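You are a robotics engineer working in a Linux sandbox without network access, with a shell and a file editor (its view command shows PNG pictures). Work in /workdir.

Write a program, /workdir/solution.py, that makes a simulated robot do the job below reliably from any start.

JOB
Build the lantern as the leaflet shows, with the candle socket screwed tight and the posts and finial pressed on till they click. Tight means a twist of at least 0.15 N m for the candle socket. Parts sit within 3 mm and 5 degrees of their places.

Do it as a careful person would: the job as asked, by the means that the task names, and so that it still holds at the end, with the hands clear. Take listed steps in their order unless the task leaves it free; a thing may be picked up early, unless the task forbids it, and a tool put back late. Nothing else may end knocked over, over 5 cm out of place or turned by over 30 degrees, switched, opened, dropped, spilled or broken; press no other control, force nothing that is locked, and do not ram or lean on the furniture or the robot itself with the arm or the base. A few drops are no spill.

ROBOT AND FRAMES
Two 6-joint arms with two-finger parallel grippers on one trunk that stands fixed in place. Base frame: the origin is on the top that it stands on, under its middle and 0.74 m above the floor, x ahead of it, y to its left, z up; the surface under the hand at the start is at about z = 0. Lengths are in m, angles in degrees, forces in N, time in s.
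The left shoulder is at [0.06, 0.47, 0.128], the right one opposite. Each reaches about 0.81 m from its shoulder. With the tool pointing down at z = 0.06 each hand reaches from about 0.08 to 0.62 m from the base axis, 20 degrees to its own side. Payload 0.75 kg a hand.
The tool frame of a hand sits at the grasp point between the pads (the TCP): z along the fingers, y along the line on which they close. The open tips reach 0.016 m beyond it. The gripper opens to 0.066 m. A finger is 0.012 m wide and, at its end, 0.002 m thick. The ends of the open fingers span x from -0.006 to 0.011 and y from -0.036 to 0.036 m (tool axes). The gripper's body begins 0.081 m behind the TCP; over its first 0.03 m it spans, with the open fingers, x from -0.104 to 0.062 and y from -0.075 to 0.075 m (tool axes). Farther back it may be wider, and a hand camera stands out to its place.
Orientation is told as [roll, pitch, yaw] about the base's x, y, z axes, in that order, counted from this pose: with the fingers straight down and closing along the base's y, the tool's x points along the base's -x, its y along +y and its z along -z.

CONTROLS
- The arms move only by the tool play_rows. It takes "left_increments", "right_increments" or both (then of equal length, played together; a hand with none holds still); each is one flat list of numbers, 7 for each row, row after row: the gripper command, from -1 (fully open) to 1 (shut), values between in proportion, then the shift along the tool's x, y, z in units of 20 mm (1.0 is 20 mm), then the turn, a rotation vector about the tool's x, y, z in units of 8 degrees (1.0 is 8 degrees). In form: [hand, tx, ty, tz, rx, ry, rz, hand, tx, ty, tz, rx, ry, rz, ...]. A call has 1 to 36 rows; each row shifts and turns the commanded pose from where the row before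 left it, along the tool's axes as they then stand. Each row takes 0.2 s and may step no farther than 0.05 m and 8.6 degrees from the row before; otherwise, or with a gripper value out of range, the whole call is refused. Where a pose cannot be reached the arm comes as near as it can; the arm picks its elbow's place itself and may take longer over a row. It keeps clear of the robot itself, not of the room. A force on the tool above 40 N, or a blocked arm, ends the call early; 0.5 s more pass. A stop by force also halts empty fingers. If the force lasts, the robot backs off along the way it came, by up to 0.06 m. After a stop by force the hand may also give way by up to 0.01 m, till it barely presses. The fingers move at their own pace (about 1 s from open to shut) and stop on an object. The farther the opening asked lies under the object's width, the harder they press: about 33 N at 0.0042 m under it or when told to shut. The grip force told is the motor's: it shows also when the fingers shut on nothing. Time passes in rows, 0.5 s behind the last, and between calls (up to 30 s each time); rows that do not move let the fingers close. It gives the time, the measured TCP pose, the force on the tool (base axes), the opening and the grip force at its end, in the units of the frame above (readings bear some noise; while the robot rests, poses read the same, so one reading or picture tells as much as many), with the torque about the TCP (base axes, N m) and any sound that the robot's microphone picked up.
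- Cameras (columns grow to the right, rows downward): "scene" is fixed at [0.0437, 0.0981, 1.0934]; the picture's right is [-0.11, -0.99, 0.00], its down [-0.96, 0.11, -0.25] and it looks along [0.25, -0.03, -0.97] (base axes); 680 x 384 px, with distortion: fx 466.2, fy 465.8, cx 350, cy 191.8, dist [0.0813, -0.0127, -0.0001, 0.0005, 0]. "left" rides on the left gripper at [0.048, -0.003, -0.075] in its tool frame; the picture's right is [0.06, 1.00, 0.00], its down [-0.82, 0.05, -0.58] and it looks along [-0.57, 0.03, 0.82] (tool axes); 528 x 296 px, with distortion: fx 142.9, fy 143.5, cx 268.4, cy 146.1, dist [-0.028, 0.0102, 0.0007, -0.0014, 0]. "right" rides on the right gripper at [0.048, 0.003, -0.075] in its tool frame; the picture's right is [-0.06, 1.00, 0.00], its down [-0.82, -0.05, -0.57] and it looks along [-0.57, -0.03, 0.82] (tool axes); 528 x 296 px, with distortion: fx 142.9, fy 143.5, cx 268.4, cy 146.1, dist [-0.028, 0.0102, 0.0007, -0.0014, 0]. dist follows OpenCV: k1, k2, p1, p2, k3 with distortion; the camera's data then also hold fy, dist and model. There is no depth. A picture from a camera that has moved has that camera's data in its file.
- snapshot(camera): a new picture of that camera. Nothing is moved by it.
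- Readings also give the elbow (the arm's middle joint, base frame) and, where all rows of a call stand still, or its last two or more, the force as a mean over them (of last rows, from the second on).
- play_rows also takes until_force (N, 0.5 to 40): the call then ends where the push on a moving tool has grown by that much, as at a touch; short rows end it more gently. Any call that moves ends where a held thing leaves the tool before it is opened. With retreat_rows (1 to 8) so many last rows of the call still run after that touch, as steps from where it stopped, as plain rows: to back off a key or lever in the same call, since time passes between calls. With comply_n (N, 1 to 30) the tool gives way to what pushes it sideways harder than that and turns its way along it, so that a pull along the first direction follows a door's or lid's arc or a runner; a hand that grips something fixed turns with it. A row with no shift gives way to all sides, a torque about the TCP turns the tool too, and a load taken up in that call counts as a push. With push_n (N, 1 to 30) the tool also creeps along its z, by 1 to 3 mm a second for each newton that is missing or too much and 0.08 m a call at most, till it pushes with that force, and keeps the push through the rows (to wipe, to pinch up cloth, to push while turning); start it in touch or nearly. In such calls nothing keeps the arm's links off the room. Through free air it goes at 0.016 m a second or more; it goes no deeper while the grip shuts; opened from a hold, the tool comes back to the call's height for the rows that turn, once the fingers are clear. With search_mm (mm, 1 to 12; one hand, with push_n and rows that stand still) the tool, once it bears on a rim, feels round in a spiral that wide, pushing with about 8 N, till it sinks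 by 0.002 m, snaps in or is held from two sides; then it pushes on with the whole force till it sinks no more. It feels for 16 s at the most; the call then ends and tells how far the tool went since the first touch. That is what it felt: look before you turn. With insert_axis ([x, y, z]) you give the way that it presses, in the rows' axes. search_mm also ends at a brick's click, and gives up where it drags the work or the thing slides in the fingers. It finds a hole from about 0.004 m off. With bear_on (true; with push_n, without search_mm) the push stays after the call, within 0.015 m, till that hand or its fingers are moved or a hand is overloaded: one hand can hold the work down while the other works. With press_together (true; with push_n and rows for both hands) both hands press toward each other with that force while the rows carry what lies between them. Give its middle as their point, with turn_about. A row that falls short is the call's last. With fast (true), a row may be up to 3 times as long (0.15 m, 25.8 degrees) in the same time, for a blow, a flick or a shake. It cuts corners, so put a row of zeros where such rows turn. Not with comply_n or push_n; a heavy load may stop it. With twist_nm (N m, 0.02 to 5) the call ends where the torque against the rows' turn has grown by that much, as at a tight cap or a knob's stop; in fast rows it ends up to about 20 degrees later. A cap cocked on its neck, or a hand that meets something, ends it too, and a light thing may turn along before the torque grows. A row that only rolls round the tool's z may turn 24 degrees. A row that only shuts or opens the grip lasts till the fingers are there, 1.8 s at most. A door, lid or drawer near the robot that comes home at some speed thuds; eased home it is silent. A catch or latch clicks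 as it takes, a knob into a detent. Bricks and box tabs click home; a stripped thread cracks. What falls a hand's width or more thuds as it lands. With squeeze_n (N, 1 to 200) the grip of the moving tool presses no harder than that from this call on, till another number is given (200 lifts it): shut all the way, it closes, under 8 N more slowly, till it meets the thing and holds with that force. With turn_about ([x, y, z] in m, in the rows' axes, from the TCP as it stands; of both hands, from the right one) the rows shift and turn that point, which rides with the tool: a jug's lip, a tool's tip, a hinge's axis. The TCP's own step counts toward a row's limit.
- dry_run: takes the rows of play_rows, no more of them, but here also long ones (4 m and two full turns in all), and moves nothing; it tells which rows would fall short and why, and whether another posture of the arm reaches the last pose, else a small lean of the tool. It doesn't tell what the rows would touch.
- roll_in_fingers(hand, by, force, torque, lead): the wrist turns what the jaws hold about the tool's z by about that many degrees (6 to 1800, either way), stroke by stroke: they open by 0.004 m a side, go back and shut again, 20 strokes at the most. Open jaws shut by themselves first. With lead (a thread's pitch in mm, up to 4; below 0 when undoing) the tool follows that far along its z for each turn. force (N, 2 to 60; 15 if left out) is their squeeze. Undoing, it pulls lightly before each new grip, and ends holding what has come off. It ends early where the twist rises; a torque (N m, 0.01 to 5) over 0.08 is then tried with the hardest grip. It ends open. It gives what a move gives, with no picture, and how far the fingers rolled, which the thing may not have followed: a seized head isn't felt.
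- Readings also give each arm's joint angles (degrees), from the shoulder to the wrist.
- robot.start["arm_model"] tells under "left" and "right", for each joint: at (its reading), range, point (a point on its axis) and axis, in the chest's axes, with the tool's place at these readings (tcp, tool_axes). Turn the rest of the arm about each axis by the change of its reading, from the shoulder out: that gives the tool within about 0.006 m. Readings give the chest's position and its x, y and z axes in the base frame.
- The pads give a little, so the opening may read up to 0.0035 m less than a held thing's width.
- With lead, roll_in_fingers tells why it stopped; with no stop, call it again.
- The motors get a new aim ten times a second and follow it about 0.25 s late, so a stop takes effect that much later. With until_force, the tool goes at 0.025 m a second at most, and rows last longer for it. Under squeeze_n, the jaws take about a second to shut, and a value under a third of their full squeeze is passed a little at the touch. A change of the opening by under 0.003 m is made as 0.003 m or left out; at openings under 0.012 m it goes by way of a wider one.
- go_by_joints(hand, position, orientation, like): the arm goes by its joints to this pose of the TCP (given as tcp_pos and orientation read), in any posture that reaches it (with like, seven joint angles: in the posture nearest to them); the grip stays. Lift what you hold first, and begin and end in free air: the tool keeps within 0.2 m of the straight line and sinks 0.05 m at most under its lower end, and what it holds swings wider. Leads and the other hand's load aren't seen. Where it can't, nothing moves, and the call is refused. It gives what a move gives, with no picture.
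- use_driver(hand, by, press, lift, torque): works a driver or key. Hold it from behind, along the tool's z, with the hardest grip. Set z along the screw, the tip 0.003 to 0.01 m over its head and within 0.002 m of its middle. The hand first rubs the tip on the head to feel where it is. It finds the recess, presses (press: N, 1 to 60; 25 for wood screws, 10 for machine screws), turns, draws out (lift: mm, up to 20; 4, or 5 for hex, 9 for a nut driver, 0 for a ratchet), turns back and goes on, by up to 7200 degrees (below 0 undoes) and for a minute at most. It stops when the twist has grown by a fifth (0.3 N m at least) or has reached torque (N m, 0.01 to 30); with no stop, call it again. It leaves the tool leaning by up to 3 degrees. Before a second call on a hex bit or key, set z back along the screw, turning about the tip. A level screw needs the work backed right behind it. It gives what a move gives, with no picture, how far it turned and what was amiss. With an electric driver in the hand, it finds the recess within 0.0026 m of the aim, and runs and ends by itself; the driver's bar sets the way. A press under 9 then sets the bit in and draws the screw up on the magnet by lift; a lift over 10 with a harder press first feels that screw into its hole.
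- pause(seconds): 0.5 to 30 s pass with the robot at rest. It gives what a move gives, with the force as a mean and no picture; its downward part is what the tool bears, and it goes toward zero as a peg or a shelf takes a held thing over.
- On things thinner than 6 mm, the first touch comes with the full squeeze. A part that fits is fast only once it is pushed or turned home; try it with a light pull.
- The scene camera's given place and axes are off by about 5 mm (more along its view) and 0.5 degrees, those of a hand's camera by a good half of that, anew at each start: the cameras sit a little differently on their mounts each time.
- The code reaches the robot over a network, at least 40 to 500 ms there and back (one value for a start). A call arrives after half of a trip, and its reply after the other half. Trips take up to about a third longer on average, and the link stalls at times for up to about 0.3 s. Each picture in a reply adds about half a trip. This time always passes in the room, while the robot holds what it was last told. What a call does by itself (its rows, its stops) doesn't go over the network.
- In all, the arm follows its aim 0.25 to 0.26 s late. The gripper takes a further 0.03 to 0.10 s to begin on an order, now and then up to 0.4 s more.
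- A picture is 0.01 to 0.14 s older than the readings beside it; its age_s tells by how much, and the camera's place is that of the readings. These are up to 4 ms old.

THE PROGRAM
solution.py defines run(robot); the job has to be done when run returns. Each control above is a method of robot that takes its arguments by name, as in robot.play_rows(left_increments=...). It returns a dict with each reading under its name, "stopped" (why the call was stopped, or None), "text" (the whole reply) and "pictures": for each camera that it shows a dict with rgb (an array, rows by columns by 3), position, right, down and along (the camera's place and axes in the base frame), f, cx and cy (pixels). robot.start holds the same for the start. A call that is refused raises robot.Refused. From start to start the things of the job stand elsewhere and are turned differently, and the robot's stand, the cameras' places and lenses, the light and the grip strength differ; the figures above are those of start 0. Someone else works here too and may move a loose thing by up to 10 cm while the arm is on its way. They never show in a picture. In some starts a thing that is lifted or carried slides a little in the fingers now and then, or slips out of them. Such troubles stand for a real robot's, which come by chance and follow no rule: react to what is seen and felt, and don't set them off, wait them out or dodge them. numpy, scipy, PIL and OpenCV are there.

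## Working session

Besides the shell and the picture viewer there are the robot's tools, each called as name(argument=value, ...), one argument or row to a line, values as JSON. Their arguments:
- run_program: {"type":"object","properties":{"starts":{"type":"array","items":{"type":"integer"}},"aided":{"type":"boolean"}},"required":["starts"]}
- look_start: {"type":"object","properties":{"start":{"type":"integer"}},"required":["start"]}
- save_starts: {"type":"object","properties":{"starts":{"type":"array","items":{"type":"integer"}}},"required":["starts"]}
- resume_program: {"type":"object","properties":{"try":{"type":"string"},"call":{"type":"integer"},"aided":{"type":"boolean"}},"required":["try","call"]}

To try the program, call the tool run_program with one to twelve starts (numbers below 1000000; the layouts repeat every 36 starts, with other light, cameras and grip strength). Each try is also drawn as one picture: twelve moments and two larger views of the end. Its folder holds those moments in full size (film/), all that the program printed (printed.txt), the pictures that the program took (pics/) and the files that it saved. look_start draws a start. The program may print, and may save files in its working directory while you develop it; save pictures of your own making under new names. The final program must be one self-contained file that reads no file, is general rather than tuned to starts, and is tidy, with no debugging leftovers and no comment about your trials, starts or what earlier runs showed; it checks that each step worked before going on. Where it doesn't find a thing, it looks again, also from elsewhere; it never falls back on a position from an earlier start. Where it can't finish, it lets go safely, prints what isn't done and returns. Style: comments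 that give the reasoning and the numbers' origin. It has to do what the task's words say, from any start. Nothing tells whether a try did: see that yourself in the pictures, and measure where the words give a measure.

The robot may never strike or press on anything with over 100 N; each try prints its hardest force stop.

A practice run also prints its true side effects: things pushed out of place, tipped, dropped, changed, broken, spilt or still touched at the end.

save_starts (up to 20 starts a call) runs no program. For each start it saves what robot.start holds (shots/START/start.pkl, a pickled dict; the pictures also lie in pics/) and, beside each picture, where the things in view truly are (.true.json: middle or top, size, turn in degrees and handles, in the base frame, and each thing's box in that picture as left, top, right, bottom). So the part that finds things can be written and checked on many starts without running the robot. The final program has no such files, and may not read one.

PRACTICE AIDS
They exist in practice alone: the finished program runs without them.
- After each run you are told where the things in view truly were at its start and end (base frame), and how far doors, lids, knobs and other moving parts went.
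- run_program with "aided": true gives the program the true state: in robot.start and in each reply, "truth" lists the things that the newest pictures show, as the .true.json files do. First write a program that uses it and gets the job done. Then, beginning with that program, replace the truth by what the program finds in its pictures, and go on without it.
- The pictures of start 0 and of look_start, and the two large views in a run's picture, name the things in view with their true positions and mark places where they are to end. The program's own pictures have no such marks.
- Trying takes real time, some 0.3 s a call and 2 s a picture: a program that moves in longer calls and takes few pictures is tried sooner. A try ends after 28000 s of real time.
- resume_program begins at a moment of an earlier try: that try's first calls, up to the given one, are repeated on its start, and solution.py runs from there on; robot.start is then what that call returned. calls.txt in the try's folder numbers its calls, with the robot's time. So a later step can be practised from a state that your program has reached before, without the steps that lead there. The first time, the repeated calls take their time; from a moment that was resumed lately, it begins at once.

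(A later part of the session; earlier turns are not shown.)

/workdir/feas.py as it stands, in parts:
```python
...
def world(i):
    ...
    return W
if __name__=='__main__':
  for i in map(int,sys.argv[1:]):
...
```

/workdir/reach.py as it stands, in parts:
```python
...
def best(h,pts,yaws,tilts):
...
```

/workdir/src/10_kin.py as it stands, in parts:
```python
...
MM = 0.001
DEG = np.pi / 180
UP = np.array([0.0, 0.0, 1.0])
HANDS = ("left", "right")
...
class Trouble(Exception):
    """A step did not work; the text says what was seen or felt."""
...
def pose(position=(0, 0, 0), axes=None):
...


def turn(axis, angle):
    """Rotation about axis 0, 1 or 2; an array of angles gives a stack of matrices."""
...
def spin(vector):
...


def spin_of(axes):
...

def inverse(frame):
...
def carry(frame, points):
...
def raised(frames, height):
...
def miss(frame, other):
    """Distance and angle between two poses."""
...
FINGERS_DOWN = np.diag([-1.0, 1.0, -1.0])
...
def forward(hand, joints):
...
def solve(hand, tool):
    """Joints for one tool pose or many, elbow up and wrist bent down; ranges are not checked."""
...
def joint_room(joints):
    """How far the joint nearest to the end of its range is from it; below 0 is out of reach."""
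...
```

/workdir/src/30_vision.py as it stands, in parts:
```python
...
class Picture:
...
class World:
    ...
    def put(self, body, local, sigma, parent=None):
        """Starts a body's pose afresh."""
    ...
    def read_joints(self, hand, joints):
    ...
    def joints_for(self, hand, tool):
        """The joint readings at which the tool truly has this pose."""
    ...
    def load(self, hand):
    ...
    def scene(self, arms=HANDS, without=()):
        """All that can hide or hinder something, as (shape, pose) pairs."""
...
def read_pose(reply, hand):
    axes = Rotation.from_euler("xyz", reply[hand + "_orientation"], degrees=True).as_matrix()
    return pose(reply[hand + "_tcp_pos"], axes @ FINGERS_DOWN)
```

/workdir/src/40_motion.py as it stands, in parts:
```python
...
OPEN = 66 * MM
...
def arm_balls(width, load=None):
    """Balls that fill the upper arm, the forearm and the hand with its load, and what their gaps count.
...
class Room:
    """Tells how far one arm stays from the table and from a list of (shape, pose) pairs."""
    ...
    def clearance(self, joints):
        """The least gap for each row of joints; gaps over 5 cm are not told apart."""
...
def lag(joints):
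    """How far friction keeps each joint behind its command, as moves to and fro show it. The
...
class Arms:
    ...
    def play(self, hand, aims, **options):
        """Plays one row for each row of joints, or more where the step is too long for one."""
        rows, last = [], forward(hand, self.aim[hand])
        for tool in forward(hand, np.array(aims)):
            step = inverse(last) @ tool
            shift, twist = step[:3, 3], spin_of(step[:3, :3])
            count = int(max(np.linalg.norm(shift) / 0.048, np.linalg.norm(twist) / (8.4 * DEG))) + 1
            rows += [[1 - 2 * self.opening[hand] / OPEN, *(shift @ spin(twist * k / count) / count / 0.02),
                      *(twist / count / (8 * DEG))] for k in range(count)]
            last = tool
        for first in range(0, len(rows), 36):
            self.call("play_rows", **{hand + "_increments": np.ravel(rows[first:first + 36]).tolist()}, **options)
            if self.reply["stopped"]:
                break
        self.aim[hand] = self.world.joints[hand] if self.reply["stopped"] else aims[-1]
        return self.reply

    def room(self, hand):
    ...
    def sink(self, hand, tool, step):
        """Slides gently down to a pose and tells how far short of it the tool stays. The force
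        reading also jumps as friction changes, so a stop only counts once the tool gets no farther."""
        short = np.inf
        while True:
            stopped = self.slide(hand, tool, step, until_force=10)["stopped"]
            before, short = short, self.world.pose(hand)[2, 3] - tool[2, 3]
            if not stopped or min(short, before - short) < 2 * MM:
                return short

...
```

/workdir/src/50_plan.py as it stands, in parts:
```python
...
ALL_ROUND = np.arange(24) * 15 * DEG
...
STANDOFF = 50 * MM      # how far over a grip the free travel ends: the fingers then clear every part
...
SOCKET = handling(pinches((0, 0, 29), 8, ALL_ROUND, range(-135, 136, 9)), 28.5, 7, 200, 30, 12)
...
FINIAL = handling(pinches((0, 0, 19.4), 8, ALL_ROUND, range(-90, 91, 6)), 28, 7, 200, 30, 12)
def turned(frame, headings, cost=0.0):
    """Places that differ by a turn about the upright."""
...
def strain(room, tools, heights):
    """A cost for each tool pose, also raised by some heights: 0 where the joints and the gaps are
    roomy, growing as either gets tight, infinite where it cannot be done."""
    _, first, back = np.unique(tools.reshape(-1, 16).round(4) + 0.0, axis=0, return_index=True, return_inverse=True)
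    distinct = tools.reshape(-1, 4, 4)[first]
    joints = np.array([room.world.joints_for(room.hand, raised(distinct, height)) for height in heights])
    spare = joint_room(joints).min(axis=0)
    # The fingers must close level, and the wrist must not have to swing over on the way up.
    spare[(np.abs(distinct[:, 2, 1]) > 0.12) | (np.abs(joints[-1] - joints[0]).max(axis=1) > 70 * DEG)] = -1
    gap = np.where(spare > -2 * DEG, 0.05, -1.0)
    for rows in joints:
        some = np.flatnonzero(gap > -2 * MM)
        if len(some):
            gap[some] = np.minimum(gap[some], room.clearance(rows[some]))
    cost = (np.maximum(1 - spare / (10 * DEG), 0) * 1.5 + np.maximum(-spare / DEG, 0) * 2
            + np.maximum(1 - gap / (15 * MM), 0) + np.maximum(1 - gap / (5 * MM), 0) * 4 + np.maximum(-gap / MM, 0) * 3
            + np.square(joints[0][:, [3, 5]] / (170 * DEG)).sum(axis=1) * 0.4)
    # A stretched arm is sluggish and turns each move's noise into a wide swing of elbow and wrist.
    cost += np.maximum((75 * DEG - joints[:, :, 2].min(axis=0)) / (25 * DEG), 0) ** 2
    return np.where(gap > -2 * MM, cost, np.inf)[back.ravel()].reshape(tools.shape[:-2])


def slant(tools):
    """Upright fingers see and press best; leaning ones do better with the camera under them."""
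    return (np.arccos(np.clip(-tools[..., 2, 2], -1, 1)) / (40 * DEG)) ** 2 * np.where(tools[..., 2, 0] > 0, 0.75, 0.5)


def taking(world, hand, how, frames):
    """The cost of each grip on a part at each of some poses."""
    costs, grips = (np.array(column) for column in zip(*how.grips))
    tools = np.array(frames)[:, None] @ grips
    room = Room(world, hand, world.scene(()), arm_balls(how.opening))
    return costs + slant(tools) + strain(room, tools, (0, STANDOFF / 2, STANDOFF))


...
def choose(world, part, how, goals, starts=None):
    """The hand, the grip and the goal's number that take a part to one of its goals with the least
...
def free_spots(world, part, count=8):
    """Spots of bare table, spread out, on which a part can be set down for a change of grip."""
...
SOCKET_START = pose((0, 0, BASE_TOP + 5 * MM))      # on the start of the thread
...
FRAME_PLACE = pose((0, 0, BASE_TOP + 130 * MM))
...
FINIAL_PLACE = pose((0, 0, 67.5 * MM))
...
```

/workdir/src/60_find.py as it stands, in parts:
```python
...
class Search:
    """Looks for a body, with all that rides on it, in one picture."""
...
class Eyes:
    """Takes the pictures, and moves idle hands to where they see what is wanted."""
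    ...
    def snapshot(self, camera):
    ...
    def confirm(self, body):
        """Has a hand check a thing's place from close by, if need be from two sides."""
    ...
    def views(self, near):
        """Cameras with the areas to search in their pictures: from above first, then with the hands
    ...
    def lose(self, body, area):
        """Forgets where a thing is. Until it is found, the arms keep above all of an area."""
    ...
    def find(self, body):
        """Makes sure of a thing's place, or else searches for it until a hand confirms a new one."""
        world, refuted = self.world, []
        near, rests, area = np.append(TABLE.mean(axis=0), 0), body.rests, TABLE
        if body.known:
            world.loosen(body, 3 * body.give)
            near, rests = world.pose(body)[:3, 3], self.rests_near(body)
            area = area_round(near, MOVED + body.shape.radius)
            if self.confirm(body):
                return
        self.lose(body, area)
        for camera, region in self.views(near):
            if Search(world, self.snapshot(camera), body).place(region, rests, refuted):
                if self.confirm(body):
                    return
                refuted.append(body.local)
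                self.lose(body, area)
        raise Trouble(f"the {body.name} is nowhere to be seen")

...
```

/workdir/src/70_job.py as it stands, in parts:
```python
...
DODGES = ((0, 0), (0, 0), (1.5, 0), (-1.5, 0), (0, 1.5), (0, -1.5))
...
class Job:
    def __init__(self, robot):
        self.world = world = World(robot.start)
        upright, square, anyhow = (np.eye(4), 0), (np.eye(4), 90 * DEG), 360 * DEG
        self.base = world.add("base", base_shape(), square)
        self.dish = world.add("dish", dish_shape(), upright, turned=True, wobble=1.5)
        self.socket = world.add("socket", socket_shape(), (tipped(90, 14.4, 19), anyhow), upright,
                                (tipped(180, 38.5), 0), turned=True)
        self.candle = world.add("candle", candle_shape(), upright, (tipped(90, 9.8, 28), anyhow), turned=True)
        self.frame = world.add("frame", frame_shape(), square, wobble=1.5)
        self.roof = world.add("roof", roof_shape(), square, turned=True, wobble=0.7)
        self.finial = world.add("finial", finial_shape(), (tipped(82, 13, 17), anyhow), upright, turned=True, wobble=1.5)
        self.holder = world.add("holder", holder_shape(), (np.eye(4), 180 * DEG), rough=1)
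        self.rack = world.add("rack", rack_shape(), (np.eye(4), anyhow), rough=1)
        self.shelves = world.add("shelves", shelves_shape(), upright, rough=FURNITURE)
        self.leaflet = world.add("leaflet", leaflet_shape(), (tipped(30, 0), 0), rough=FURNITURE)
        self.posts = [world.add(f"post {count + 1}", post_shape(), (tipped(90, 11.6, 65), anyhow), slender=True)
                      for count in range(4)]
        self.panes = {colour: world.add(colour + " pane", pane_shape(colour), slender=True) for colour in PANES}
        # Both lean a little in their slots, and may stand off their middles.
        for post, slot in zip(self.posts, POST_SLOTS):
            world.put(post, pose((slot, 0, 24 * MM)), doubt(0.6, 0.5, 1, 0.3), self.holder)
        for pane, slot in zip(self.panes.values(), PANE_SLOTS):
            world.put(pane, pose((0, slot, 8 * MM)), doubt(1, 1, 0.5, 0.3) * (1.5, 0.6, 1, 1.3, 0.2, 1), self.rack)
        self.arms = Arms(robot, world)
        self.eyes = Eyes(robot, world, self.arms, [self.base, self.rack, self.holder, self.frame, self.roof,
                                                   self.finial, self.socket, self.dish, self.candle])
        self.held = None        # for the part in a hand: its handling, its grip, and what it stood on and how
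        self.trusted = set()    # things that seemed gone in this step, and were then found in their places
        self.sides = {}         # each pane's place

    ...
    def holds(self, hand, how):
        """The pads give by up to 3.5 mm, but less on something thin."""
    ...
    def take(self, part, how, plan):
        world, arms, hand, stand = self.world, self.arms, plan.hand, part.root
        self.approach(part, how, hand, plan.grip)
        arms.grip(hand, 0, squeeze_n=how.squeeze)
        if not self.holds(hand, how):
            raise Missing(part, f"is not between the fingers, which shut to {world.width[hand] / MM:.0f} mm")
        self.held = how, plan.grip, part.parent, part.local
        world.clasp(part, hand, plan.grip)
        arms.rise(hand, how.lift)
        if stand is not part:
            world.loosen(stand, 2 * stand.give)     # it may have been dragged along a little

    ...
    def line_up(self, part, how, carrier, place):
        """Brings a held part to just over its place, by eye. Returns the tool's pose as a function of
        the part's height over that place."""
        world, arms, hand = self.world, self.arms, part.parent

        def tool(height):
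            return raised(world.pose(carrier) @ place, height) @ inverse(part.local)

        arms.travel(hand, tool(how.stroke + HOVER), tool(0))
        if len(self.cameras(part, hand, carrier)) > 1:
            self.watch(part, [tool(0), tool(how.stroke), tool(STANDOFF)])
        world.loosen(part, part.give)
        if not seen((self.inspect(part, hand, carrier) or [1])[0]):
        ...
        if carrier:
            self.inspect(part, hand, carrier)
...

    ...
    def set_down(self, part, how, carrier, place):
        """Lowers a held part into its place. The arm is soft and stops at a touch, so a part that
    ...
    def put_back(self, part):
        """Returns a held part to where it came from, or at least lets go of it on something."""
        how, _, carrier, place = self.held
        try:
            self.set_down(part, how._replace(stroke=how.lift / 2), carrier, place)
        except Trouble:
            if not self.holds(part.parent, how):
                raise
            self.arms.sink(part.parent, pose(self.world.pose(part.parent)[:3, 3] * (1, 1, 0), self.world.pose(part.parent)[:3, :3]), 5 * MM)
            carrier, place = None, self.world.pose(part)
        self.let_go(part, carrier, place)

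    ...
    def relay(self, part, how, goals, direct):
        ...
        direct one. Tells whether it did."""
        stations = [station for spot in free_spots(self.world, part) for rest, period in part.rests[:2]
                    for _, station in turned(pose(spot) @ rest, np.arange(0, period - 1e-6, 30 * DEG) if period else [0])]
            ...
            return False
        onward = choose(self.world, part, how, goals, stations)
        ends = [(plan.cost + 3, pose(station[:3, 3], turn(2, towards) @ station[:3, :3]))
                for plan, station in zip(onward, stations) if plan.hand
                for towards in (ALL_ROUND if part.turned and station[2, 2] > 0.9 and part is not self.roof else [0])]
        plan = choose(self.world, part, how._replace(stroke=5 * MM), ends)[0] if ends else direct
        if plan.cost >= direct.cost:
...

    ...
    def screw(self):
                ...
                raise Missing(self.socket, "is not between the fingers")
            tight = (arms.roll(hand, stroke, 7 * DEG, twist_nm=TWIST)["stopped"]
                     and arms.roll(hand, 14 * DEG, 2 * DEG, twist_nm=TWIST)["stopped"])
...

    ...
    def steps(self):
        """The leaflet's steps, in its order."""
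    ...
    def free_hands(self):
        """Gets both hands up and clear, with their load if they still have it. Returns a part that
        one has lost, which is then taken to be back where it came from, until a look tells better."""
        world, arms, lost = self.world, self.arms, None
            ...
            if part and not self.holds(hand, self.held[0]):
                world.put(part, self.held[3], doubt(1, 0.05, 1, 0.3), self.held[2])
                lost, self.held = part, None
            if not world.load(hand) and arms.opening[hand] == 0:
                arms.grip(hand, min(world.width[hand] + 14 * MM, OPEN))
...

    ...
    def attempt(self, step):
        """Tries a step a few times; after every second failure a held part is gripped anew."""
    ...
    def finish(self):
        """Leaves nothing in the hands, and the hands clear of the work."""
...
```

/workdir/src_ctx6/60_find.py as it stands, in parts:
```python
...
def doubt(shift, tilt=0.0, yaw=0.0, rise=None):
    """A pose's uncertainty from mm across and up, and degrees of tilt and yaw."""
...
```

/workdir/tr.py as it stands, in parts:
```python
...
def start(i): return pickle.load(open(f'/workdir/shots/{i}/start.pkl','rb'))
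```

```bash
cd /workdir && python3 - <<'E'
def sub(f,a,b,n=1):
    s=open(f).read();assert s.count(a)==n,(f,a,s.count(a));open(f,'w').write(s.replace(a,b))
f='src/70_job.py'
sub(f,'''        ends = [(plan.cost + 3, pose(station[:3, 3], turn(2, towards) @ station[:3, :3]))
                for plan, station in zip(onward, stations) if plan.hand
                for towards in (ALL_ROUND if part.turned and station[2, 2] > 0.9 and part is not self.roof else [0])]
''','''        ends = [end for plan, (station, period) in zip(onward, stations) if plan.hand
                for end in turned(station, np.arange(0, 6.28, period) if period else ALL_ROUND, plan.cost + 3)]
''')
sub(f,'''        stations = [station for spot in''','''        stations = [(station, period) for spot in''')
sub(f,'onward = choose(self.world, part, how, goals, stations)','onward = choose(self.world, part, how, goals, [station for station, _ in stations])')
sub(f,'''        """Gets both hands up and clear, with their load if they still have it. Returns a part that
        one has lost, which is then taken to be back where it came from, until a look tells better."""''','''        """Gets both hands up and clear, with their load if they still have it. Returns a part that
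        one has lost; it is taken to have fallen straight down, until a look tells better."""''')
sub(f,'''                world.put(part, self.held[3], doubt(1, 0.05, 1, 0.3), self.held[2])
                lost, self.held = part, None
''','''                under = world.pose(part)[:3, 3] * (1, 1, 0)
                world.put(part, pose(under) @ (part.rests[0][0] if part.rests else np.eye(4)), doubt(5, 0.05, 5, 0.3))
                for carrier, place in self.ends:
                    if np.linalg.norm((world.pose(carrier) @ place)[:2, 3] - under[:2]) < 0.01:
                        world.put(part, place, doubt(1, 0.05, 1, 0.3), carrier)
                lost, self.held = part, None
''')
sub(f,'''        self.held = None        # for the part in a hand: its handling, its grip, and what it stood on and how
''','''        self.held = None        # the handling and the grip of the part that is in a hand
        self.ends = []          # where that part came from and where it goes, as (carrier, pose) pairs
''')
sub(f,'''        self.held = how, plan.grip, part.parent, part.local
''','''        self.held, self.ends = (how, plan.grip), [(part.parent, part.local)]
''')
sub(f,'''        how, _, carrier, place = self.held
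        try:
            self.set_down(part, how._replace(stroke=how.lift / 2), carrier, place)
        except Trouble:
            if not self.holds(part.parent, how):
                raise
            self.arms.sink(part.parent, pose(self.world.pose(part.parent)[:3, 3] * (1, 1, 0), self.world.pose(part.parent)[:3, :3]), 5 * MM)
            carrier, place = None, self.world.pose(part)
''','''        world, hand, how, (carrier, place) = self.world, part.parent, self.held[0], self.ends[0]
        try:
            self.set_down(part, how._replace(stroke=0.7 * how.lift), carrier, place)
        except Trouble:
            if not self.holds(hand, how):
                raise
            self.arms.sink(hand, raised(world.pose(hand), -world.pose(part)[2, 3] - 0.02), 5 * MM)
            carrier, place = None, world.pose(part)
''')
sub(f,'''        world, arms, hand = self.world, self.arms, part.parent
        for dodge in DODGES:''','''        world, arms, hand = self.world, self.arms, part.parent
        self.ends.append((carrier, place))
        for dodge in DODGES:''')
f='src/60_find.py'
sub(f,'''        world, refuted = self.world, []
''','''        world, refuted, last = self.world, [], (body.parent, body.local)
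''')
sub(f,'''        for camera, region in self.views(near):
            if Search(world, self.snapshot(camera), body).place(region, rests, refuted):
                if self.confirm(body):
                    return
                refuted.append(body.local)
                self.lose(body, area)
        raise Trouble(f"the {body.name} is nowhere to be seen")''','''        try:
            for camera, region in self.views(near) if rests else ():
                if Search(world, self.snapshot(camera), body).place(region, rests, refuted):
                    if self.confirm(body):
                        return
                    refuted.append(body.local)
                    self.lose(body, area)
            raise Trouble(f"the {body.name} is nowhere to be seen")
        except Trouble:
            body.parent, body.local = last
            raise''')
E
cat > src/dev.py <<'E'
# ======== DEV HOOKS ========
import pickle, os, time, json, builtins, traceback
SHORT={'lantern base':'base','drip dish':'dish','lantern candle':'candle','candle socket':'socket','roof finial':'finial','tin roof':'roof','top frame':'frame','post holder':'holder','pane holder':'rack','grooved post':'post'}
DEV=dict(n=0,k=0,truth=None,t=0,known={})
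np.set_printoptions(linewidth=200,suppress=True,precision=1)
INRUN='/runs/' in os.getcwd()
def print(*a,**k):
    k.pop('flush',None)
    if INRUN:
        with open('log.txt','a') as f: builtins.print(*a,file=f,**k)
    else: builtins.print(*a,**k)
def note(*a):
    print(*a)
    if INRUN:
        with open('notes.txt','a') as f: builtins.print('t%.0f #%d k%d'%(DEV['t'],DEV['n'],DEV['k']),*a,file=f)
class Spy:
    def __init__(s,robot): s.r=robot;s.start=robot.start;s.Refused=robot.Refused
    def __getattr__(s,name):
        def f(**k):
            DEV['n']+=1
            r=getattr(s.r,name)(**k)
            if 'truth' in r: DEV['truth']=r['truth']
            if name!='snapshot':
                DEV['t']=r['time']
                h=k.get('hand') or ('left' if 'left_increments' in k else 'right')
                o={a:(np.round(b,2).tolist() if isinstance(b,list) else b) for a,b in k.items() if 'incre' not in a and a!='hand'}
                extra={a:b for a,b in r.items() if not any(t in a for t in('tcp_pos','orientation','force','torque','width','joint','elbow','chest','text','time','truth','pictures','stopped','stops so'))}
                line='  #%d t%.0f %s r%d %s F%s w%.1f %s %s'%(DEV['n'],r['time'],h[0],len(k.get(h+'_increments',[]))//7,o or '',np.round(r.get(h+'_mean force',r[h+'_contact_force'])).astype(int),r[h+'_width']*1e3,(r['stopped'] or '').split(';')[0].replace('stopped in ','').replace('the ',''),extra or '')
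                if 'twist_nm' in k: line+=' Mz %.2f'%r[h+'_ft_torque'][2]
                hard=(r['stopped'] and not ('grew' in r['stopped'])) or (r.get('heard') and 'snap' not in str(r.get('heard')))
                (note if hard else print)(line)
                with open('texts.txt','a') as t: t.write('#%d %s\n%s\n'%(DEV['n'],name,r['text']))
            return r
        return f
def state_of(job):
    w=job.world;nm=lambda p:p if p is None or isinstance(p,str) else '@'+p.name
    return dict(state=w.state.copy(),spread=w.spread.copy(),bodies={k:(nm(b.parent),b.local,b.fast) for k,b in w.bodies.items()},joints=dict(w.joints),width=dict(w.width),
      arms={k:dict(getattr(job.arms,k)) for k in('aim','opening')},n=DEV['n'],k=DEV['k'],sides=job.sides,confirmed=[b.name for b in job.eyes.confirmed])
def restore(job,S):
    w=job.world;w.state,w.spread=S['state'].copy(),S['spread'].copy();w.joints.update(S['joints']);w.width.update(S['width'])
    for k,(p,l,f) in S['bodies'].items(): b=w.bodies[k];b.parent=w.bodies[p[1:]] if p and p[0]=='@' else p;b.local=l;b.fast=f
    for k,v in S['arms'].items(): getattr(job.arms,k).update(v)
    job.sides=S['sides'];job.eyes.confirmed={w.bodies[k] for k in S['confirmed']}
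    DEV['n'],DEV['k']=S['n'],S['k']
def wrap(cls,name):
    def deco(g):
        f=getattr(cls,name);setattr(cls,name,lambda self,*a,**k:g(f,self,*a,**k))
    return deco
def twist_txt(a,b): return '[%.1f %.1f %.1f]mm [%.1f %.1f %.1f]d'%(*(a[:3,3]-b[:3,3])/MM,*spin_of(a[:3,:3]@b[:3,:3].T)/DEG)
lean=lambda T:int(round(np.arccos(np.clip(-T[2,2],-1,1))/DEG*(1 if T[2,0]<=1e-6 else -1)))
def truths():
    T=DEV['truth'] or [];return list(T.values()) if isinstance(T,dict) else T
def short_of(t): return SHORT.get(t['name'],t['name'])
MID=dict(base=26,dish=6,socket=19.5,candle=30.5,post=63.5,frame=6.5,roof=39.5,finial=17,holder=12,rack=17)
def centre(w,b): return carry(w.pose(b),[0,0,MID.get(b.name.split()[0],64)*MM])
def truth_of(w,b):
    c=[t for t in truths() if short_of(t)==b.name.rstrip(' 1234')]
    return min(c,key=lambda t:np.linalg.norm(t['centre']-centre(w,b))) if c else None
def err_txt(job,b):
    w=job.world;t=truth_of(w,b)
    if t is None: return ''
    if b.name!='base':
        e=centre(w,b)-t['centre'];B=DEV['known'].get('base')
        if B is not None and np.linalg.norm(B-t['centre'])<.4: e=e-(centre(w,job.base)-B)
    else: DEV['known']['base']=np.array(t['centre']);e=centre(w,b)-t['centre']
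    return 'E[%.1f %.1f %.1f]'%tuple(e/MM)
if INRUN:
  @wrap(Eyes,'snapshot')
  def _(f,self,camera):
    data=self.robot.snapshot(camera=camera)
    picture=Picture(camera,data['pictures'][camera])
    if camera in HANDS: self.world.read_joints(camera,solve(camera,picture.given@inverse(self.world.seat[camera])))
    DEV['k']+=1;os.makedirs('looks',exist_ok=True)
    pickle.dump((camera,data['pictures'][camera],state_of(DEV['job']),data.get('truth')),open('looks/%03d.pkl'%DEV['k'],'wb'))
    for t in truths():
        n=short_of(t)
        if n in('base','holder','rack'):
            old=DEV['known'].get(n+'_');DEV['known'][n+'_']=(np.array(t['centre']),t['yaw'])
            if old and (np.linalg.norm(old[0]-t['centre'])>.0035 or abs(old[1]-t['yaw'])>2.5): note('   TRUE MOVE',n,(t['centre']-old[0])/MM,t['yaw']-old[1])
    return picture
  @wrap(Eyes,'look')
  def _(f,self,camera,*bodies,**k):
    w=self.world;before={b:(b.local.copy()) for b in bodies if b is not None and b.local is not None}
    r=f(self,camera,*bodies,**k)
    print('  look%d %s'%(DEV['k'],camera[0]),' '.join('%s:%.2f(%.1f %.1fd)%s'%(b.name.replace(' pane','').replace(' ',''),v,miss(before[b],b.local)[0]/MM,miss(before[b],b.local)[1]/DEG,err_txt(DEV['job'],b)) for b,v in r.items() if b in before and v is not None))
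    pickle.dump(state_of(DEV['job']),open('looks/%03d_after.pkl'%DEV['k'],'wb'))
    return r
  @wrap(Search,'place')
  def _(f,self,area,*a,**k):
    t=time.process_time();r=f(self,area,*a,**k);b=self.body;T=truth_of(self.world,b) if r else None
    e=np.linalg.norm((centre(self.world,b)-T['centre'])[:2])/MM if T else -1
    (note if not r or e>32 or DEV.get('step') else print)('  search',b.name,self.picture.camera,'k%d'%DEV['k'],r,'err %.0f'%e,'%.0fs'%(time.process_time()-t))
    return r
  @wrap(Eyes,'find')
  def _(f,self,body): print(' FIND',body.name);return f(self,body)
  for _n in('travel','slide'):
    @wrap(Arms,_n)
    def _(f,self,hand,tool,*a,**k):
        n0=DEV['n'];r=f(self,hand,tool,*a,**k)
        if DEV['n']>n0: print('     err',twist_txt(self.world.pose(hand),tool))
        return r
  @wrap(Arms,'sink')
  def _(f,self,*a):
    r=f(self,*a);(note if r>5.5*MM else print)('   short %.1f'%(r/MM));return r
  @wrap(Job,'take')
  def _(f,self,part,how,plan):
    print('TAKE',part.name,plan.hand,'lean',lean(self.world.pose(part)@plan.grip),'cost %.1f'%plan.cost);return f(self,part,how,plan)
  @wrap(Job,'set_down')
  def _(f,self,part,how,carrier,place):
    (print if carrier else note)('SET',part.name,'on',carrier and carrier.name,'lean',lean(self.world.pose(carrier)@place@inverse(part.local)));return f(self,part,how,carrier,place)
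  @wrap(Job,'astray')
  def _(f,self,part,carrier,place):
    r=f(self,part,carrier,place)
    if r!=DEV.get('ast') and (DEV.get('ast') is None or abs(r-DEV['ast'])>1e-5): print('   astray %.1f'%(r/MM),twist_txt(self.world.pose(part),self.world.pose(carrier)@place)) if r<.05 else 0
    DEV['ast']=r;return r
  @wrap(Job,'sweep')
  def _(f,self): r=f(self);print('SWEEP',r[0],r[2]/DEG);return r
  @wrap(Job,'recover')
  def _(f,self,trouble,regrip): note('TROUBLE',trouble,'regrip' if regrip else '');return f(self,trouble,regrip)
  def run(robot):
    robot=Spy(robot);first=0;me=os.getcwd().split('start')[-1].split('_')[0]
    R=json.load(open('/workdir/resume.json')) if os.path.exists('/workdir/resume.json') and robot.start['time']>0 else None
    if R: robot.start=pickle.load(open('/workdir/runs/%s/start.pkl'%R[0],'rb'))
    job=DEV['job']=Job(robot)
    if R: restore(job,pickle.load(open('/workdir/runs/%s/cp_%d.pkl'%tuple(R),'rb')));first=R[1]+1
    pickle.dump(dict(robot.start),open('start.pkl','wb'))
    try:
      for i,(name,step) in list(enumerate(job.steps()))[first:]:
        DEV['step']=i
        if not job.attempt(step): note('GAVE UP',name);builtins.print('GAVE UP',name);break
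        pickle.dump(state_of(job),open('cp_%d.pkl'%i,'wb'));note('== %d'%i,name,'cpu %.0f'%time.process_time())
        if os.path.exists('/workdir/STOP'): break
      job.finish()
    except Exception: note('CRASH',traceback.format_exc());builtins.print('CRASH')
    job.eyes.snapshot('scene')
E
cat > mock.py <<'E'
# kinematic dry run of the whole job on true layouts: python3 mock.py 0 1 2
from dev_env import *
import feas,traceback
lean=lambda T:int(round(np.arccos(np.clip(-T[2,2],-1,1))/DEG*(1 if T[2,0]<=1e-6 else -1)))
class Mock:
    class Refused(Exception): pass
    def __init__(s,i):
        s.start=start(i);s.cmd={h:read_pose(s.start,h) for h in HANDS};s.q={h:solve(h,s.cmd[h]) for h in HANDS};s.w={h:OPEN for h in HANDS};s.t=0;s.turn=0;s.calls=0;s.gap=1
    def play_rows(s,**k):
        h='left' if 'left_increments' in k else 'right';rows=np.reshape(k[h+'_increments'],(-1,7));assert 1<=len(rows)<=36;stopped=None
        for r in rows:
            assert np.linalg.norm(r[1:4])*.02<=.05 and np.linalg.norm(r[4:])*8<=(24 if not r[1:6].any() else 8.6)
            s.cmd[h]=s.cmd[h]@pose(r[1:4]*.02,spin(r[4:]*8*DEG));q=solve(h,s.cmd[h]);d=q-s.q[h];s.q[h]+=np.sign(d)*np.maximum(abs(d)-lag(q),0)
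            s.t+=.3 if 'twist_nm' in k else max(.2,np.linalg.norm(r[1:4])*.02/.025) if 'until_force' in k else .2
            if 'twist_nm' in k:
                s.turn+=r[6]*8
                if s.turn>1080: stopped='grew';s.cmd[h]=forward(h,s.q[h]);break
        s.t+=1.1;s.calls+=1
        s.w[h]=OPEN*(1-rows[-1,0])/2 or s.how.width-1.5*MM
        out=dict(stopped=stopped,heard='snap',time=s.t)
        for g in HANDS:
            T=forward(g,s.q[g]);out[g+'_tcp_pos']=T[:3,3];out[g+'_orientation']=Rotation.from_matrix(T[:3,:3]@FINGERS_DOWN).as_euler('xyz',degrees=True);out[g+'_width']=s.w[g]
        return out
def look(self,hand,*bodies,jump=4):
    self.robot.t+=.5;self.confirmed|=set(bodies);return {b:1. for b in bodies if b is not None and not b.fast}
Eyes.look=look;Eyes.check_table=lambda s:None;Eyes.see_fingers=lambda s,p:None
def overlook(self,*a):
    W=self.robot.W
    for k,b in W.bodies.items():
        if k in self.world.bodies: self.world.put(self.world.bodies[k],W.pose(b),doubt(1,0,1,0))
Eyes.overlook=overlook
_ap=Job.approach
def ap(self,part,how,hand,grip): self.arms.robot.how=how;return _ap(self,part,how,hand,grip)
Job.approach=ap
_tk=Job.take
def tk(self,part,how,plan): OUT.append('%s:%s%d(%.0f)'%(part.name[:3],plan.hand[0],lean(self.world.pose(part)@plan.grip),plan.cost));return _tk(self,part,how,plan)
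Job.take=tk
_sd=Job.set_down
def sd(self,part,how,carrier,place): OUT[-1]+='%d%s'%(lean(self.world.pose(carrier)@place@inverse(part.local)),'' if carrier else 'R');return _sd(self,part,how,carrier,place)
Job.set_down=sd
_sw=Job.sweep
def sw(self): r=_sw(self);OUT.append('sw%s%.0f'%(r[0][0],r[2]/DEG));return r
Job.sweep=sw
_lo=lookout
def lookout(*a,**k):
    r=_lo(*a,**k)
    if len(a)>3 and r[0]>5.5: OUT[-1]+='!L%.0f'%min(r[0],99)
    return r
if __name__=='__main__':
  for i in map(int,sys.argv[1:]):
    R=Mock(i);R.W=feas.world(i);OUT=[];t=time.time()
    try:
        job=Job(R)
        for name,step in job.steps():
            if not job.attempt(step): OUT.append('GAVE UP '+name);break
        job.finish()
    except Exception: traceback.print_exc()
    print(i,' '.join(OUT),'| %.0fs %d calls cpu %.0f'%(R.t,R.calls,time.time()-t),flush=True)
E
export OMP_NUM_THREADS=1 OPENBLAS_NUM_THREADS=1; timeout 500 python3 mock.py 2 0 1
```

```text
2 dis:l0(1)0 soc:l45(2)-45 swl225 can:l10(0)10 pos:l0(0)0 pos:l0(0)0 pos:l0(0)0 pos:l0(0)0 gre:l40(1)40 blu:l40(1)40 red:l30(1)30 yel:l30(1)30 fra:r45(3)45 roo:r60(3)60 fin:l2(3)84 | 761s 192 calls cpu 15
  no grip takes the socket to its place
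  no grip takes the socket to its place
  no grip takes the socket to its place
  no grip takes the socket to its place
  no grip takes the socket to its place
0 dis:l0(1)0 GAVE UP the socket, screwed tight | 82s 20 calls cpu 10
  no grip takes the finial to its place
  no grip takes the finial to its place
  no grip takes the finial to its place
  no grip takes the finial to its place
  no grip takes the finial to its place
1 dis:l-12(2)-12 soc:l-27(2)63 swl225 can:l0(0)0 pos:l20(0)20 pos:l10(0)10 pos:l0(0)0 pos:l0(0)0 gre:l40(1)40 blu:l40(1)40 red:l30(2)30 yel:l40(2)40 fra:r35(2)35 roo:r50(3)50 GAVE UP the finial | 741s 182 calls cpu 21
```

```bash
cd /workdir && export OMP_NUM_THREADS=1 OPENBLAS_NUM_THREADS=1; cat > t22.py <<'E'
from mock import *
import mock
i=int(sys.argv[1]);R=Mock(i);R.W=feas.world(i);job=Job(R);job.eyes.overlook();w=job.world
part=getattr(job,sys.argv[2]);how=SOCKET if part is job.socket else FINIAL
print(w.pose(part).round(3),w.pose(job.base)[:3,3])
spots=free_spots(w,part);print(np.round(spots,2))
for h in HANDS:
    c=taking(w,h,how,[w.pose(part)])[0];ok=np.flatnonzero(np.isfinite(c));print(h,[(lean(w.pose(part)@how.grips[k][1]),round(c[k],1)) for k in ok])
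goals=[(0,w.pose(job.base)@P) for _,P in turned(SOCKET_START if part is job.socket else FRAME_PLACE@FINIAL_PLACE,ALL_ROUND)]
stations = [(station, period) for spot in spots for rest, period in part.rests[:2] for _, station in turned(pose(spot) @ rest, np.arange(0, period - 1e-6, 30 * DEG) if period else [0])]
on=choose(w,part,how,goals,[s for s,_ in stations]);print(np.array([p.cost for p in on]).reshape(len(spots),-1).round(1))
E
python3 t22.py 0 socket
```

```text
[[ 0.     0.891  0.454  0.496]
 [-0.     0.454 -0.891  0.398]
 [-1.     0.     0.     0.015]
 [ 0.     0.     0.     1.   ]] [0.365 0.074 0.   ]
[[ 0.17 -0.01  0.  ]
 [ 0.19  0.25  0.  ]
 [ 0.11  0.25  0.  ]
 [ 0.11 -0.19  0.  ]
 [ 0.43  0.37  0.  ]
 [ 0.13 -0.07  0.  ]
 [ 0.19  0.33  0.  ]
 [ 0.23  0.19  0.  ]]
left []
right []
[[ 2.2  2.1  1.9  2.4  inf  inf  inf  inf  5.   3.4  inf  5.5  0.1]
 [ inf  inf  2.8  2.3  3.9  2.   1.8  1.8  1.8  1.8  1.8  2.4  0.1]
 [ 1.9  1.9  2.3  4.4  3.7  1.8  1.8  1.8  2.   1.7  1.8  1.8  0.1]
 [ 6.5  9.4  2.2  2.   3.   1.7  1.7  1.8  2.   4.8  2.3  2.5  1.1]
 [ 9.3  3.1  2.2  1.8  2.3 12.7  inf  inf  inf  3.4  3.   6.1  0.1]
 [ inf  2.1  1.9  inf  inf  inf  inf  inf  2.1  3.4  inf  inf  0.2]
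 [ inf  inf  5.7  inf  inf  inf  7.9  1.8  1.8  1.8  1.8 10.2  0.1]
 [ inf  inf 10.2  1.9  8.2  1.9  1.8  1.9  1.8  1.8  2.   7.7  0.1]]
```

```bash
cd /workdir && export OMP_NUM_THREADS=1 OPENBLAS_NUM_THREADS=1; cat > t23.py <<'E'
from mock import *
for i,n in ((0,'socket'),(7,'socket'),(13,'socket'),(24,'socket'),(28,'socket'),(31,'socket'),(33,'socket'),(1,'finial'),(10,'finial'),(26,'finial')):
    R=Mock(i);R.W=feas.world(i);job=Job(R);job.eyes.overlook();w=job.world
    part=getattr(job,n);how=SOCKET if part is job.socket else FINIAL;P=w.pose(part)
    print(i,n,carry(P,(0,0,.02)).round(3),'axis',P[:2,2].round(2),'shelves',w.pose(job.shelves)[:2,3].round(3),'leaf',w.pose(job.leaflet)[:2,3].round(3))
    for h in HANDS:
        T=P@np.array([g for _,g in how.grips]);T=T[abs(T[:,2,1])<.12];room=Room(w,h,w.scene(()),arm_balls(how.opening))
        Q=[w.joints_for(h,raised(T,z)) for z in (0,.025,.05)];sp=np.min([joint_room(q) for q in Q],0);gap=np.min([room.clearance(q) for q in Q],0)
        o=[(lean(t),int(s/DEG),int(g*1e3)) for t,s,g in zip(T,sp,gap) if s>-12*DEG and g>-.03]
        if o: print('   ',h,sorted(o))
E
python3 t23.py
```

```text
0 socket [0.505 0.381 0.015] axis [ 0.45 -0.89] shelves [0.54  0.062] leaf [0.554 0.054]
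    left [(-45, 32, -14), (-36, 29, -19), (-27, 30, -25), (-18, 33, -26), (27, 30, -24), (36, 29, -24), (45, 32, -18)]
7 socket [0.37  0.303 0.015] axis [-0.67 -0.74] shelves [0.492 0.12 ] leaf [0.432 0.112]
    left [(-45, 36, -9), (-36, 42, -5), (-27, 47, 0), (-18, 36, -26), (-18, 45, 8), (-9, 35, -13), (-9, 40, -1), (0, 37, -10), (0, 37, -8), (9, 35, -7), (9, 40, -9), (18, 36, -14), (18, 45, 0), (27, 39, 4), (36, 33, 15), (45, 28, 6)]
13 socket [0.373 0.286 0.015] axis [-0.8 -0.6] shelves [0.49 0.02] leaf [ 0.49  -0.004]
    left [(-36, 37, -28), (-27, 35, -25), (-27, 43, -21), (-18, 33, -24), (-18, 47, -11), (-9, 34, -16), (-9, 42, 3), (0, 37, -22), (0, 37, 0), (9, 34, -5), (9, 42, -10), (18, 33, -2), (18, 40, 8), (27, 34, 15), (27, 35, -18), (36, 30, 15), (45, 26, -8)]
24 socket [0.144 0.325 0.015] axis [-0.73  0.68] shelves [0.538 0.166] leaf [0.52  0.136]
    left [(-45, 30, -15), (-36, 32, 3), (-27, 27, 6), (-18, 23, 12), (-9, 17, 18), (0, 8, -26), (0, 12, 20), (9, 3, -10), (9, 7, 17), (18, 0, 8), (18, 2, 6), (27, -3, -16), (27, -2, 15), (36, -3, 14), (45, -4, -6)]
28 socket [0.09  0.008 0.015] axis [-0.88 -0.47] shelves [ 0.544 -0.03 ] leaf [ 0.498 -0.056]
    left [(-36, 38, -9), (-27, 39, 13), (-18, 39, 10), (-9, 38, -1), (9, 38, -21), (18, 39, -13), (27, 39, 6), (36, 38, 15), (45, 36, 15)]
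    right [(-36, 17, -9), (-27, 22, 13), (-18, 27, 10), (-9, 31, -1), (9, 32, -21), (18, 28, -13), (27, 23, 6), (36, 18, 15), (45, 11, 14)]
31 socket [0.423 0.132 0.015] axis [ 0.97 -0.22] shelves [0.49 0.12] leaf [0.492 0.12 ]
    left [(-45, 13, -27), (-36, 14, -9), (-27, 20, 13), (-18, 30, 18), (-9, 23, -17), (-9, 23, 18), (0, 19, 20), (0, 29, 5), (9, 16, 18), (9, 34, 18), (18, 15, 14), (18, 31, 16), (27, 2, 0), (27, 21, 15), (36, 14, 15), (45, 13, 15)]
33 socket [0.381 0.169 0.015] axis [-0.96  0.29] shelves [ 0.492 -0.068] leaf [0.438 0.078]
    left [(-27, 13, -23), (-18, 22, -19), (-18, 31, -28), (-9, 21, -16), (-9, 36, -7), (0, 16, -19), (0, 41, 15), (9, 13, -13), (9, 33, 12), (18, 11, 2), (18, 23, 0), (27, 10, 9), (27, 14, -21), (36, 10, -4), (45, 0, -26), (63, 11, -27)]
1 finial [0.494 0.35  0.013] axis [ 0.68 -0.72] shelves [0.542 0.07 ] leaf [0.5   0.048]
    left [(-8, 26, -10), (-4, 36, -27), (-2, 22, -16), (2, 39, -25), (4, 19, -23), (8, 37, -18), (10, 17, -28)]
10 finial [0.492 0.48  0.013] axis [0.69 0.71] shelves [0.542 0.166] leaf [0.55  0.158]
    left [(-8, 36, -7), (-4, 40, -27), (-2, 36, -13), (2, 42, -22), (4, 32, -20), (8, 37, -16), (10, 28, -27)]
26 finial [0.479 0.451 0.013] axis [0.43 0.89] shelves [0.542 0.068] leaf [0.544 0.07 ]
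    left [(-16, 38, -29), (-10, 41, -25), (-8, 39, -7), (-4, 42, -21), (-2, 41, -11), (2, 42, -17), (4, 43, -15), (8, 39, -12), (10, 41, -19), (16, 39, -23), (22, 36, -27)]
```

```bash
cd /workdir && export OMP_NUM_THREADS=1 OPENBLAS_NUM_THREADS=1; python3 - <<'E'
def sub(f,a,b,n=1):
    s=open(f).read();assert s.count(a)==n,(f,a,s.count(a));open(f,'w').write(s.replace(a,b))
f='src/50_plan.py'
sub(f,'''    # The fingers must close level, and the wrist must not have to swing over on the way up.
    spare[(np.abs(distinct[:, 2, 1]) > 0.12)''','''    # The fingers must close about level, and the wrist must not have to swing over on the way up.
    spare[(np.abs(distinct[:, 2, 1]) > 0.4)''')
sub(f,'''    """Upright fingers see and press best; leaning ones do better with the camera under them."""
    return (np.arccos(np.clip(-tools[..., 2, 2], -1, 1)) / (40 * DEG)) ** 2 * np.where(tools[..., 2, 0] > 0, 0.75, 0.5)''','''    """Upright fingers see and press best. Leaning ones do better with the camera under them, and
    they lean sideways only where nothing else will do."""
    lean = np.arccos(np.clip(-tools[..., 2, 2], -1, 1)) / (40 * DEG)
    return lean**2 * np.where(tools[..., 2, 0] > 0, 0.75, 0.5) + 8 * np.abs(tools[..., 2, 1])''')
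sub(f,'(0, STANDOFF / 2, STANDOFF))','(0, 0.2 * STANDOFF, 0.5 * STANDOFF, STANDOFF))')
E
(timeout 570 python3 mock.py 0 1 10 26 7 13 24 28 31 33 4 5 3 6 8 9 11 12 > f1.txt 2>&1 &) ; timeout 570 python3 mock.py 14 15 16 17 18 19 20 21 22 23 25 27 29 30 32 34 35 > f2.txt 2>&1; sleep 20; cat f1.txt f2.txt | sed 's/pos:/p:/g;s/ calls cpu.*//' | uniq | cut -c1-260
```

```text
  there is no room for the left arm
0 dis:l0(1)0 soc:l-39(22) soc:l-39(22) soc:l-39(22) soc:l-39(22) soc:l-39(22) GAVE UP the socket, screwed tight | 82s 20
1 dis:l-12(2)-12 soc:l-27(2)63 swl225 can:l0(0)0 p:l20(0)20 p:l10(0)10 p:l0(0)0 p:l0(0)0 gre:l40(1)40 blu:l40(1)40 red:l30(2)30 yel:l40(2)40 fra:r35(2)35 roo:r50(3)50 fin:l-15(18)-84 | 808s 199
10 dis:l0(1)0 soc:l0(5)0R soc:l-36(2)54 swl225 can:l0(0)0 p:l0(0)0 p:l0(0)0 p:l0(0)0 p:l0(0)0 gre:l10(0)10 blu:l10(0)10 red:l10(0)10 yel:l10(0)10 fra:l25(1)25 roo:l40(2)40 fin:l-15(17)-84 | 777s 202
26 dis:l0(1)0 soc:l0(5)0R soc:l-36(2)54 swl225 can:l20(1)20 p:l30(1)30 p:l20(0)20 p:l10(0)10 p:l20(0)20 gre:l40(2)40 blu:l40(2)40 red:r40(2)40 yel:r50(3)50 fra:r25(2)25 roo:r40(2)40 fin:l-15(16)78 | 817s 206
7 dis:l0(1)0 soc:l-18(6)-18R soc:l45(2)-45 swl225 can:l0(0)0 p:l0(0)0 p:l0(0)0 p:l0(0)0 p:l0(0)0 gre:l30(1)30 blu:l30(1)30 red:l30(1)30 yel:l30(1)30 fra:r45(3)45 roo:r60(3)60 fin:l8(4)90 | 833s 208
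13 dis:l0(1)0 soc:l18(6)18R soc:l-36(2)54 swl225 can:l10(0)10 p:l30(1)30 p:l30(1)30 p:l10(0)10 p:l0(0)0 gre:l40(2)40 blu:r40(1)40 yel:r40(1)40 red:l50(6)50 fra:r25(1)25 roo:r30(2)30 fin:l-28(1)54 | 803s 204
24 dis:l-12(2)-12 soc:l0(5)0R soc:l-36(2)54 swl225 can:l0(0)0 p:l0(0)0 p:l0(0)0 p:l0(0)0 p:l0(0)0 gre:l10(0)10 blu:l10(0)10 red:l10(0)10 yel:l10(0)10 fra:r45(3)45 roo:l50(2)50 fin:l-28(2)54 | 839s 210
28 dis:l0(2)0 soc:l-18(6)-18R soc:l-36(2)54 swr225 can:l20(0)20 p:l40(1)40 p:l30(1)30 p:l20(0)20 p:l0(0)0 blu:r40(1)40 gre:l50(11)50 red:r30(1)30 yel:r30(1)30 fra:r15(1)15 roo:r30(1)30 fin:l10(3)-72 | 812s 207
31 dis:l0(1)0 soc:l9(5)9R soc:l-27(2)63 swl225 can:l0(0)0 p:l10(0)10 p:l0(0)0 p:l0(0)0 p:l0(0)0 gre:l20(1)20 blu:l30(1)30 red:l30(1)30 yel:l30(2)30 fra:r35(2)35 roo:r40(2)40 fin:l16(3)-66 | 797s 205
33 dis:l0(1)0 soc:l0(5)0R soc:l-36(2)54 swl225 can:l0(0)0 p:l10(0)10 p:l10(0)10 p:l0(0)0 p:l0(0)0 gre:l30(1)30 blu:l30(1)30 red:r40(1)40 yel:l40(3)40 fra:r25(1)25 roo:r30(2)30 fin:l-2(4)-84 | 815s 208
4 dis:l0(1)0 soc:l27(3)-63 swl225 can:l10(0)10 p:l30(1)30 p:l20(0)20 p:l10(0)10 p:l0(0)0 blu:r30(2)30 gre:l40(10)40 red:r30(1)30 yel:r30(1)30 fra:r15(1)15 roo:r30(1)30 fin:l-4(3)78 | 787s 200
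5 dis:l0(1)0 soc:l-27(2)63 swl225 can:l10(0)10 p:l40(1)40 p:l20(0)20 p:l20(0)20 p:l0(0)0 gre:l40(1)40 blu:l40(2)40 red:l50(3)50 yel:r50(3)50 fra:r35(2)35 roo:r50(2)50 fin:l4(3)-78 | 768s 196
3 dis:l0(1)0 soc:l-36(2)54 swl225 can:l0(0)0 p:l0(0)0 p:l0(0)0 p:l0(0)0 p:l0(0)0 gre:l20(0)20 blu:l20(0)20 red:l20(0)20 yel:l30(1)30 fra:r45(4)45 roo:l50(3)50 fin:l10(3)-72 | 777s 194
6 dis:l0(1)0 soc:l-27(4)63 swl225 can:l0(0)0 p:l20(0)20 p:l0(0)0 p:l0(0)0 p:l0(0)0 gre:l10(0)10 blu:l30(1)30 red:l10(0)10 yel:l30(1)30 fra:r55(4)55 roo:r60(4)60 fin:l-16(2)66 | 789s 199
8 dis:l0(1)0 soc:l-36(2)54 swl225 can:l0(0)0 p:l10(0)10 p:l10(0)10 p:l0(0)0 p:l0(0)0 gre:l40(2)40 blu:l50(3)50 red:r40(2)40 yel:r50(3)50 fra:r35(2)35 roo:r40(2)40 fin:l-34(1)48 | 778s 195
9 dis:l0(1)0 soc:l-36(2)54 swl225 can:l0(0)0 p:l20(0)20 p:l10(0)10 p:l0(0)0 p:l0(0)0 gre:l30(1)30 blu:l40(2)40 red:r40(1)40 yel:l40(3)40 fra:r25(1)25 roo:l40(2)40 fin:l-34(1)48 | 786s 196
14 dis:l0(1)0 soc:l-36(2)54 swl225 can:l0(0)0 p:l20(0)20 p:l10(0)10 p:l0(0)0 p:l0(0)0 gre:r40(1)40 blu:l40(2)40 red:l50(3)50 yel:r40(2)40 fra:r25(1)25 roo:r40(2)40 fin:l-34(2)48 | 822s 202
15 dis:l0(1)0 soc:l18(5)18R soc:l-27(2)63 swl225 can:l0(0)0 p:l20(1)20 p:l20(0)20 p:l0(0)0 p:l0(0)0 gre:l40(2)40 blu:l40(2)40 red:r40(2)40 yel:r50(3)50 fra:r25(2)25 roo:r40(2)40 fin:l-4(3)78 | 836s 208
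16 dis:l0(1)0 soc:l-27(2)63 swl225 can:l0(0)0 p:l10(0)10 p:l0(0)0 p:l0(0)0 p:l0(0)0 gre:l40(1)40 blu:l50(3)50 red:l50(3)50 yel:r40(2)40 fra:r35(2)35 roo:r40(2)40 fin:l-28(2)54 | 793s 202
17 dis:l0(1)0 soc:l36(3)-54 swl225 can:l0(0)0 p:l30(1)30 p:l10(0)10 p:l0(0)0 p:l0(0)0 gre:l40(1)40 blu:l40(1)40 red:r40(2)40 yel:r50(4)50 fra:r35(2)35 roo:r50(2)50 fin:l-16(2)66 | 776s 197
18 dis:l0(1)0 soc:r27(3)-63 swl225 can:l10(0)10 p:l10(0)10 p:l0(0)0 p:l0(0)0 p:l0(0)0 gre:l30(1)30 blu:l40(2)40 red:l50(3)50 yel:r50(2)50 fra:r35(2)35 roo:r50(2)50 fin:l-34(1)48 | 764s 196
19 dis:l0(1)0 soc:l-27(2)63 swl225 can:l10(0)10 p:l30(1)30 p:l20(0)20 p:l10(0)10 p:l0(0)0 gre:l30(1)30 blu:l40(1)40 red:l40(2)40 yel:r50(5)50 fra:r45(3)45 roo:r50(3)50 fin:l-28(1)54 | 773s 197
20 dis:l0(1)0 soc:l27(3)-63 swl225 can:l0(0)0 p:l0(0)0 p:l0(0)0 p:l0(0)0 p:l0(0)0 gre:l10(0)10 blu:l10(0)10 red:l20(0)20 yel:l20(1)20 fra:r55(4)55 roo:l50(3)50 fin:l-34(1)48 | 765s 194
21 dis:l0(1)0 soc:l-36(2)54 swl225 can:l0(0)0 p:l20(0)20 p:l10(0)10 p:l0(0)0 p:l0(0)0 gre:l40(2)40 blu:l40(1)40 red:r40(1)40 yel:l40(3)40 fra:r25(1)25 roo:r30(2)30 fin:l-8(5)-90 | 786s 200
22 dis:l0(1)0 soc:r-36(2)54 swl225 can:l0(0)0 p:l0(0)0 p:l0(0)0 p:l0(0)0 p:l0(0)0 gre:l30(1)30 blu:l30(1)30 red:l40(2)40 yel:l50(3)50 fra:r45(3)45 roo:l40(2)40 fin:l-22(2)60 | 765s 196
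23 dis:l-12(2)-12 soc:l-36(2)54 swl225 can:l0(0)0 p:l30(1)30 p:l10(0)10 p:l0(0)0 p:l0(0)0 gre:r40(1)40 blu:l40(3)40 red:l50(4)50 yel:r40(2)40 fra:r25(1)25 roo:r40(2)40 fin:l-34(1)48 | 795s 198
25 dis:l0(1)0 soc:l36(2)-54 swl225 can:l0(0)0 p:l0(0)0 p:l0(0)0 p:l0(0)0 p:l0(0)0 gre:l10(0)10 blu:l10(0)10 red:l20(0)20 yel:l30(1)30 fra:r55(4)55 roo:l50(3)50 fin:l8(3)90 | 792s 198
27 dis:l0(1)0 soc:l27(3)-63 swl225 can:l0(0)0 p:l20(1)20 p:l10(0)10 p:l10(0)10 p:l0(0)0 gre:l40(1)40 blu:r40(2)40 red:r40(2)40 yel:l50(3)50 fra:r35(2)35 roo:r40(2)40 fin:l-28(1)54 | 786s 197
29 dis:l0(1)0 soc:l-36(2)54 swl225 can:l10(0)10 p:l30(1)30 p:l20(0)20 p:l10(0)10 p:l0(0)0 gre:l30(1)30 blu:l40(1)40 red:l40(1)40 yel:r50(4)50 fra:r35(2)35 roo:r50(3)50 fin:l-34(1)48 | 776s 196
30 dis:l0(1)0 soc:l27(3)-63 swl225 can:l0(0)0 p:l10(0)10 p:l10(0)10 p:l0(0)0 p:l0(0)0 gre:l30(1)30 blu:r40(2)40 red:l40(1)40 yel:l40(3)40 fra:r25(1)25 roo:r30(2)30 fin:l-34(1)48 | 786s 198
32 dis:l0(1)0 soc:l0(5)0R soc:l-36(2)54 swl225 can:l0(0)0 p:l30(1)30 p:l10(0)10 p:l10(0)10 p:l0(0)0 gre:l40(2)40 blu:l40(2)40 red:r40(2)40 yel:r50(4)50 fra:r35(2)35 roo:r40(2)40 fin:l-34(1)48 | 793s 204
34 dis:l0(1)0 soc:l0(5)0R soc:l-36(2)54 swl225 can:l0(0)0 p:l0(0)0 p:l0(0)0 p:l0(0)0 p:l0(0)0 gre:l10(0)10 blu:l20(0)20 red:l30(1)30 yel:l40(2)40 fra:r45(4)45 roo:r60(4)60 fin:l-34(1)48 | 823s 206
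35 dis:l0(1)0 soc:l-36(2)54 swl225 can:l10(0)10 p:l30(1)30 p:l20(0)20 p:l10(0)10 p:l0(0)0 gre:l40(1)40 blu:l40(3)40 red:r50(2)50 yel:r50(3)50 fra:r35(2)35 roo:r50(2)50 fin:l10(3)-72 | 777s 194
```

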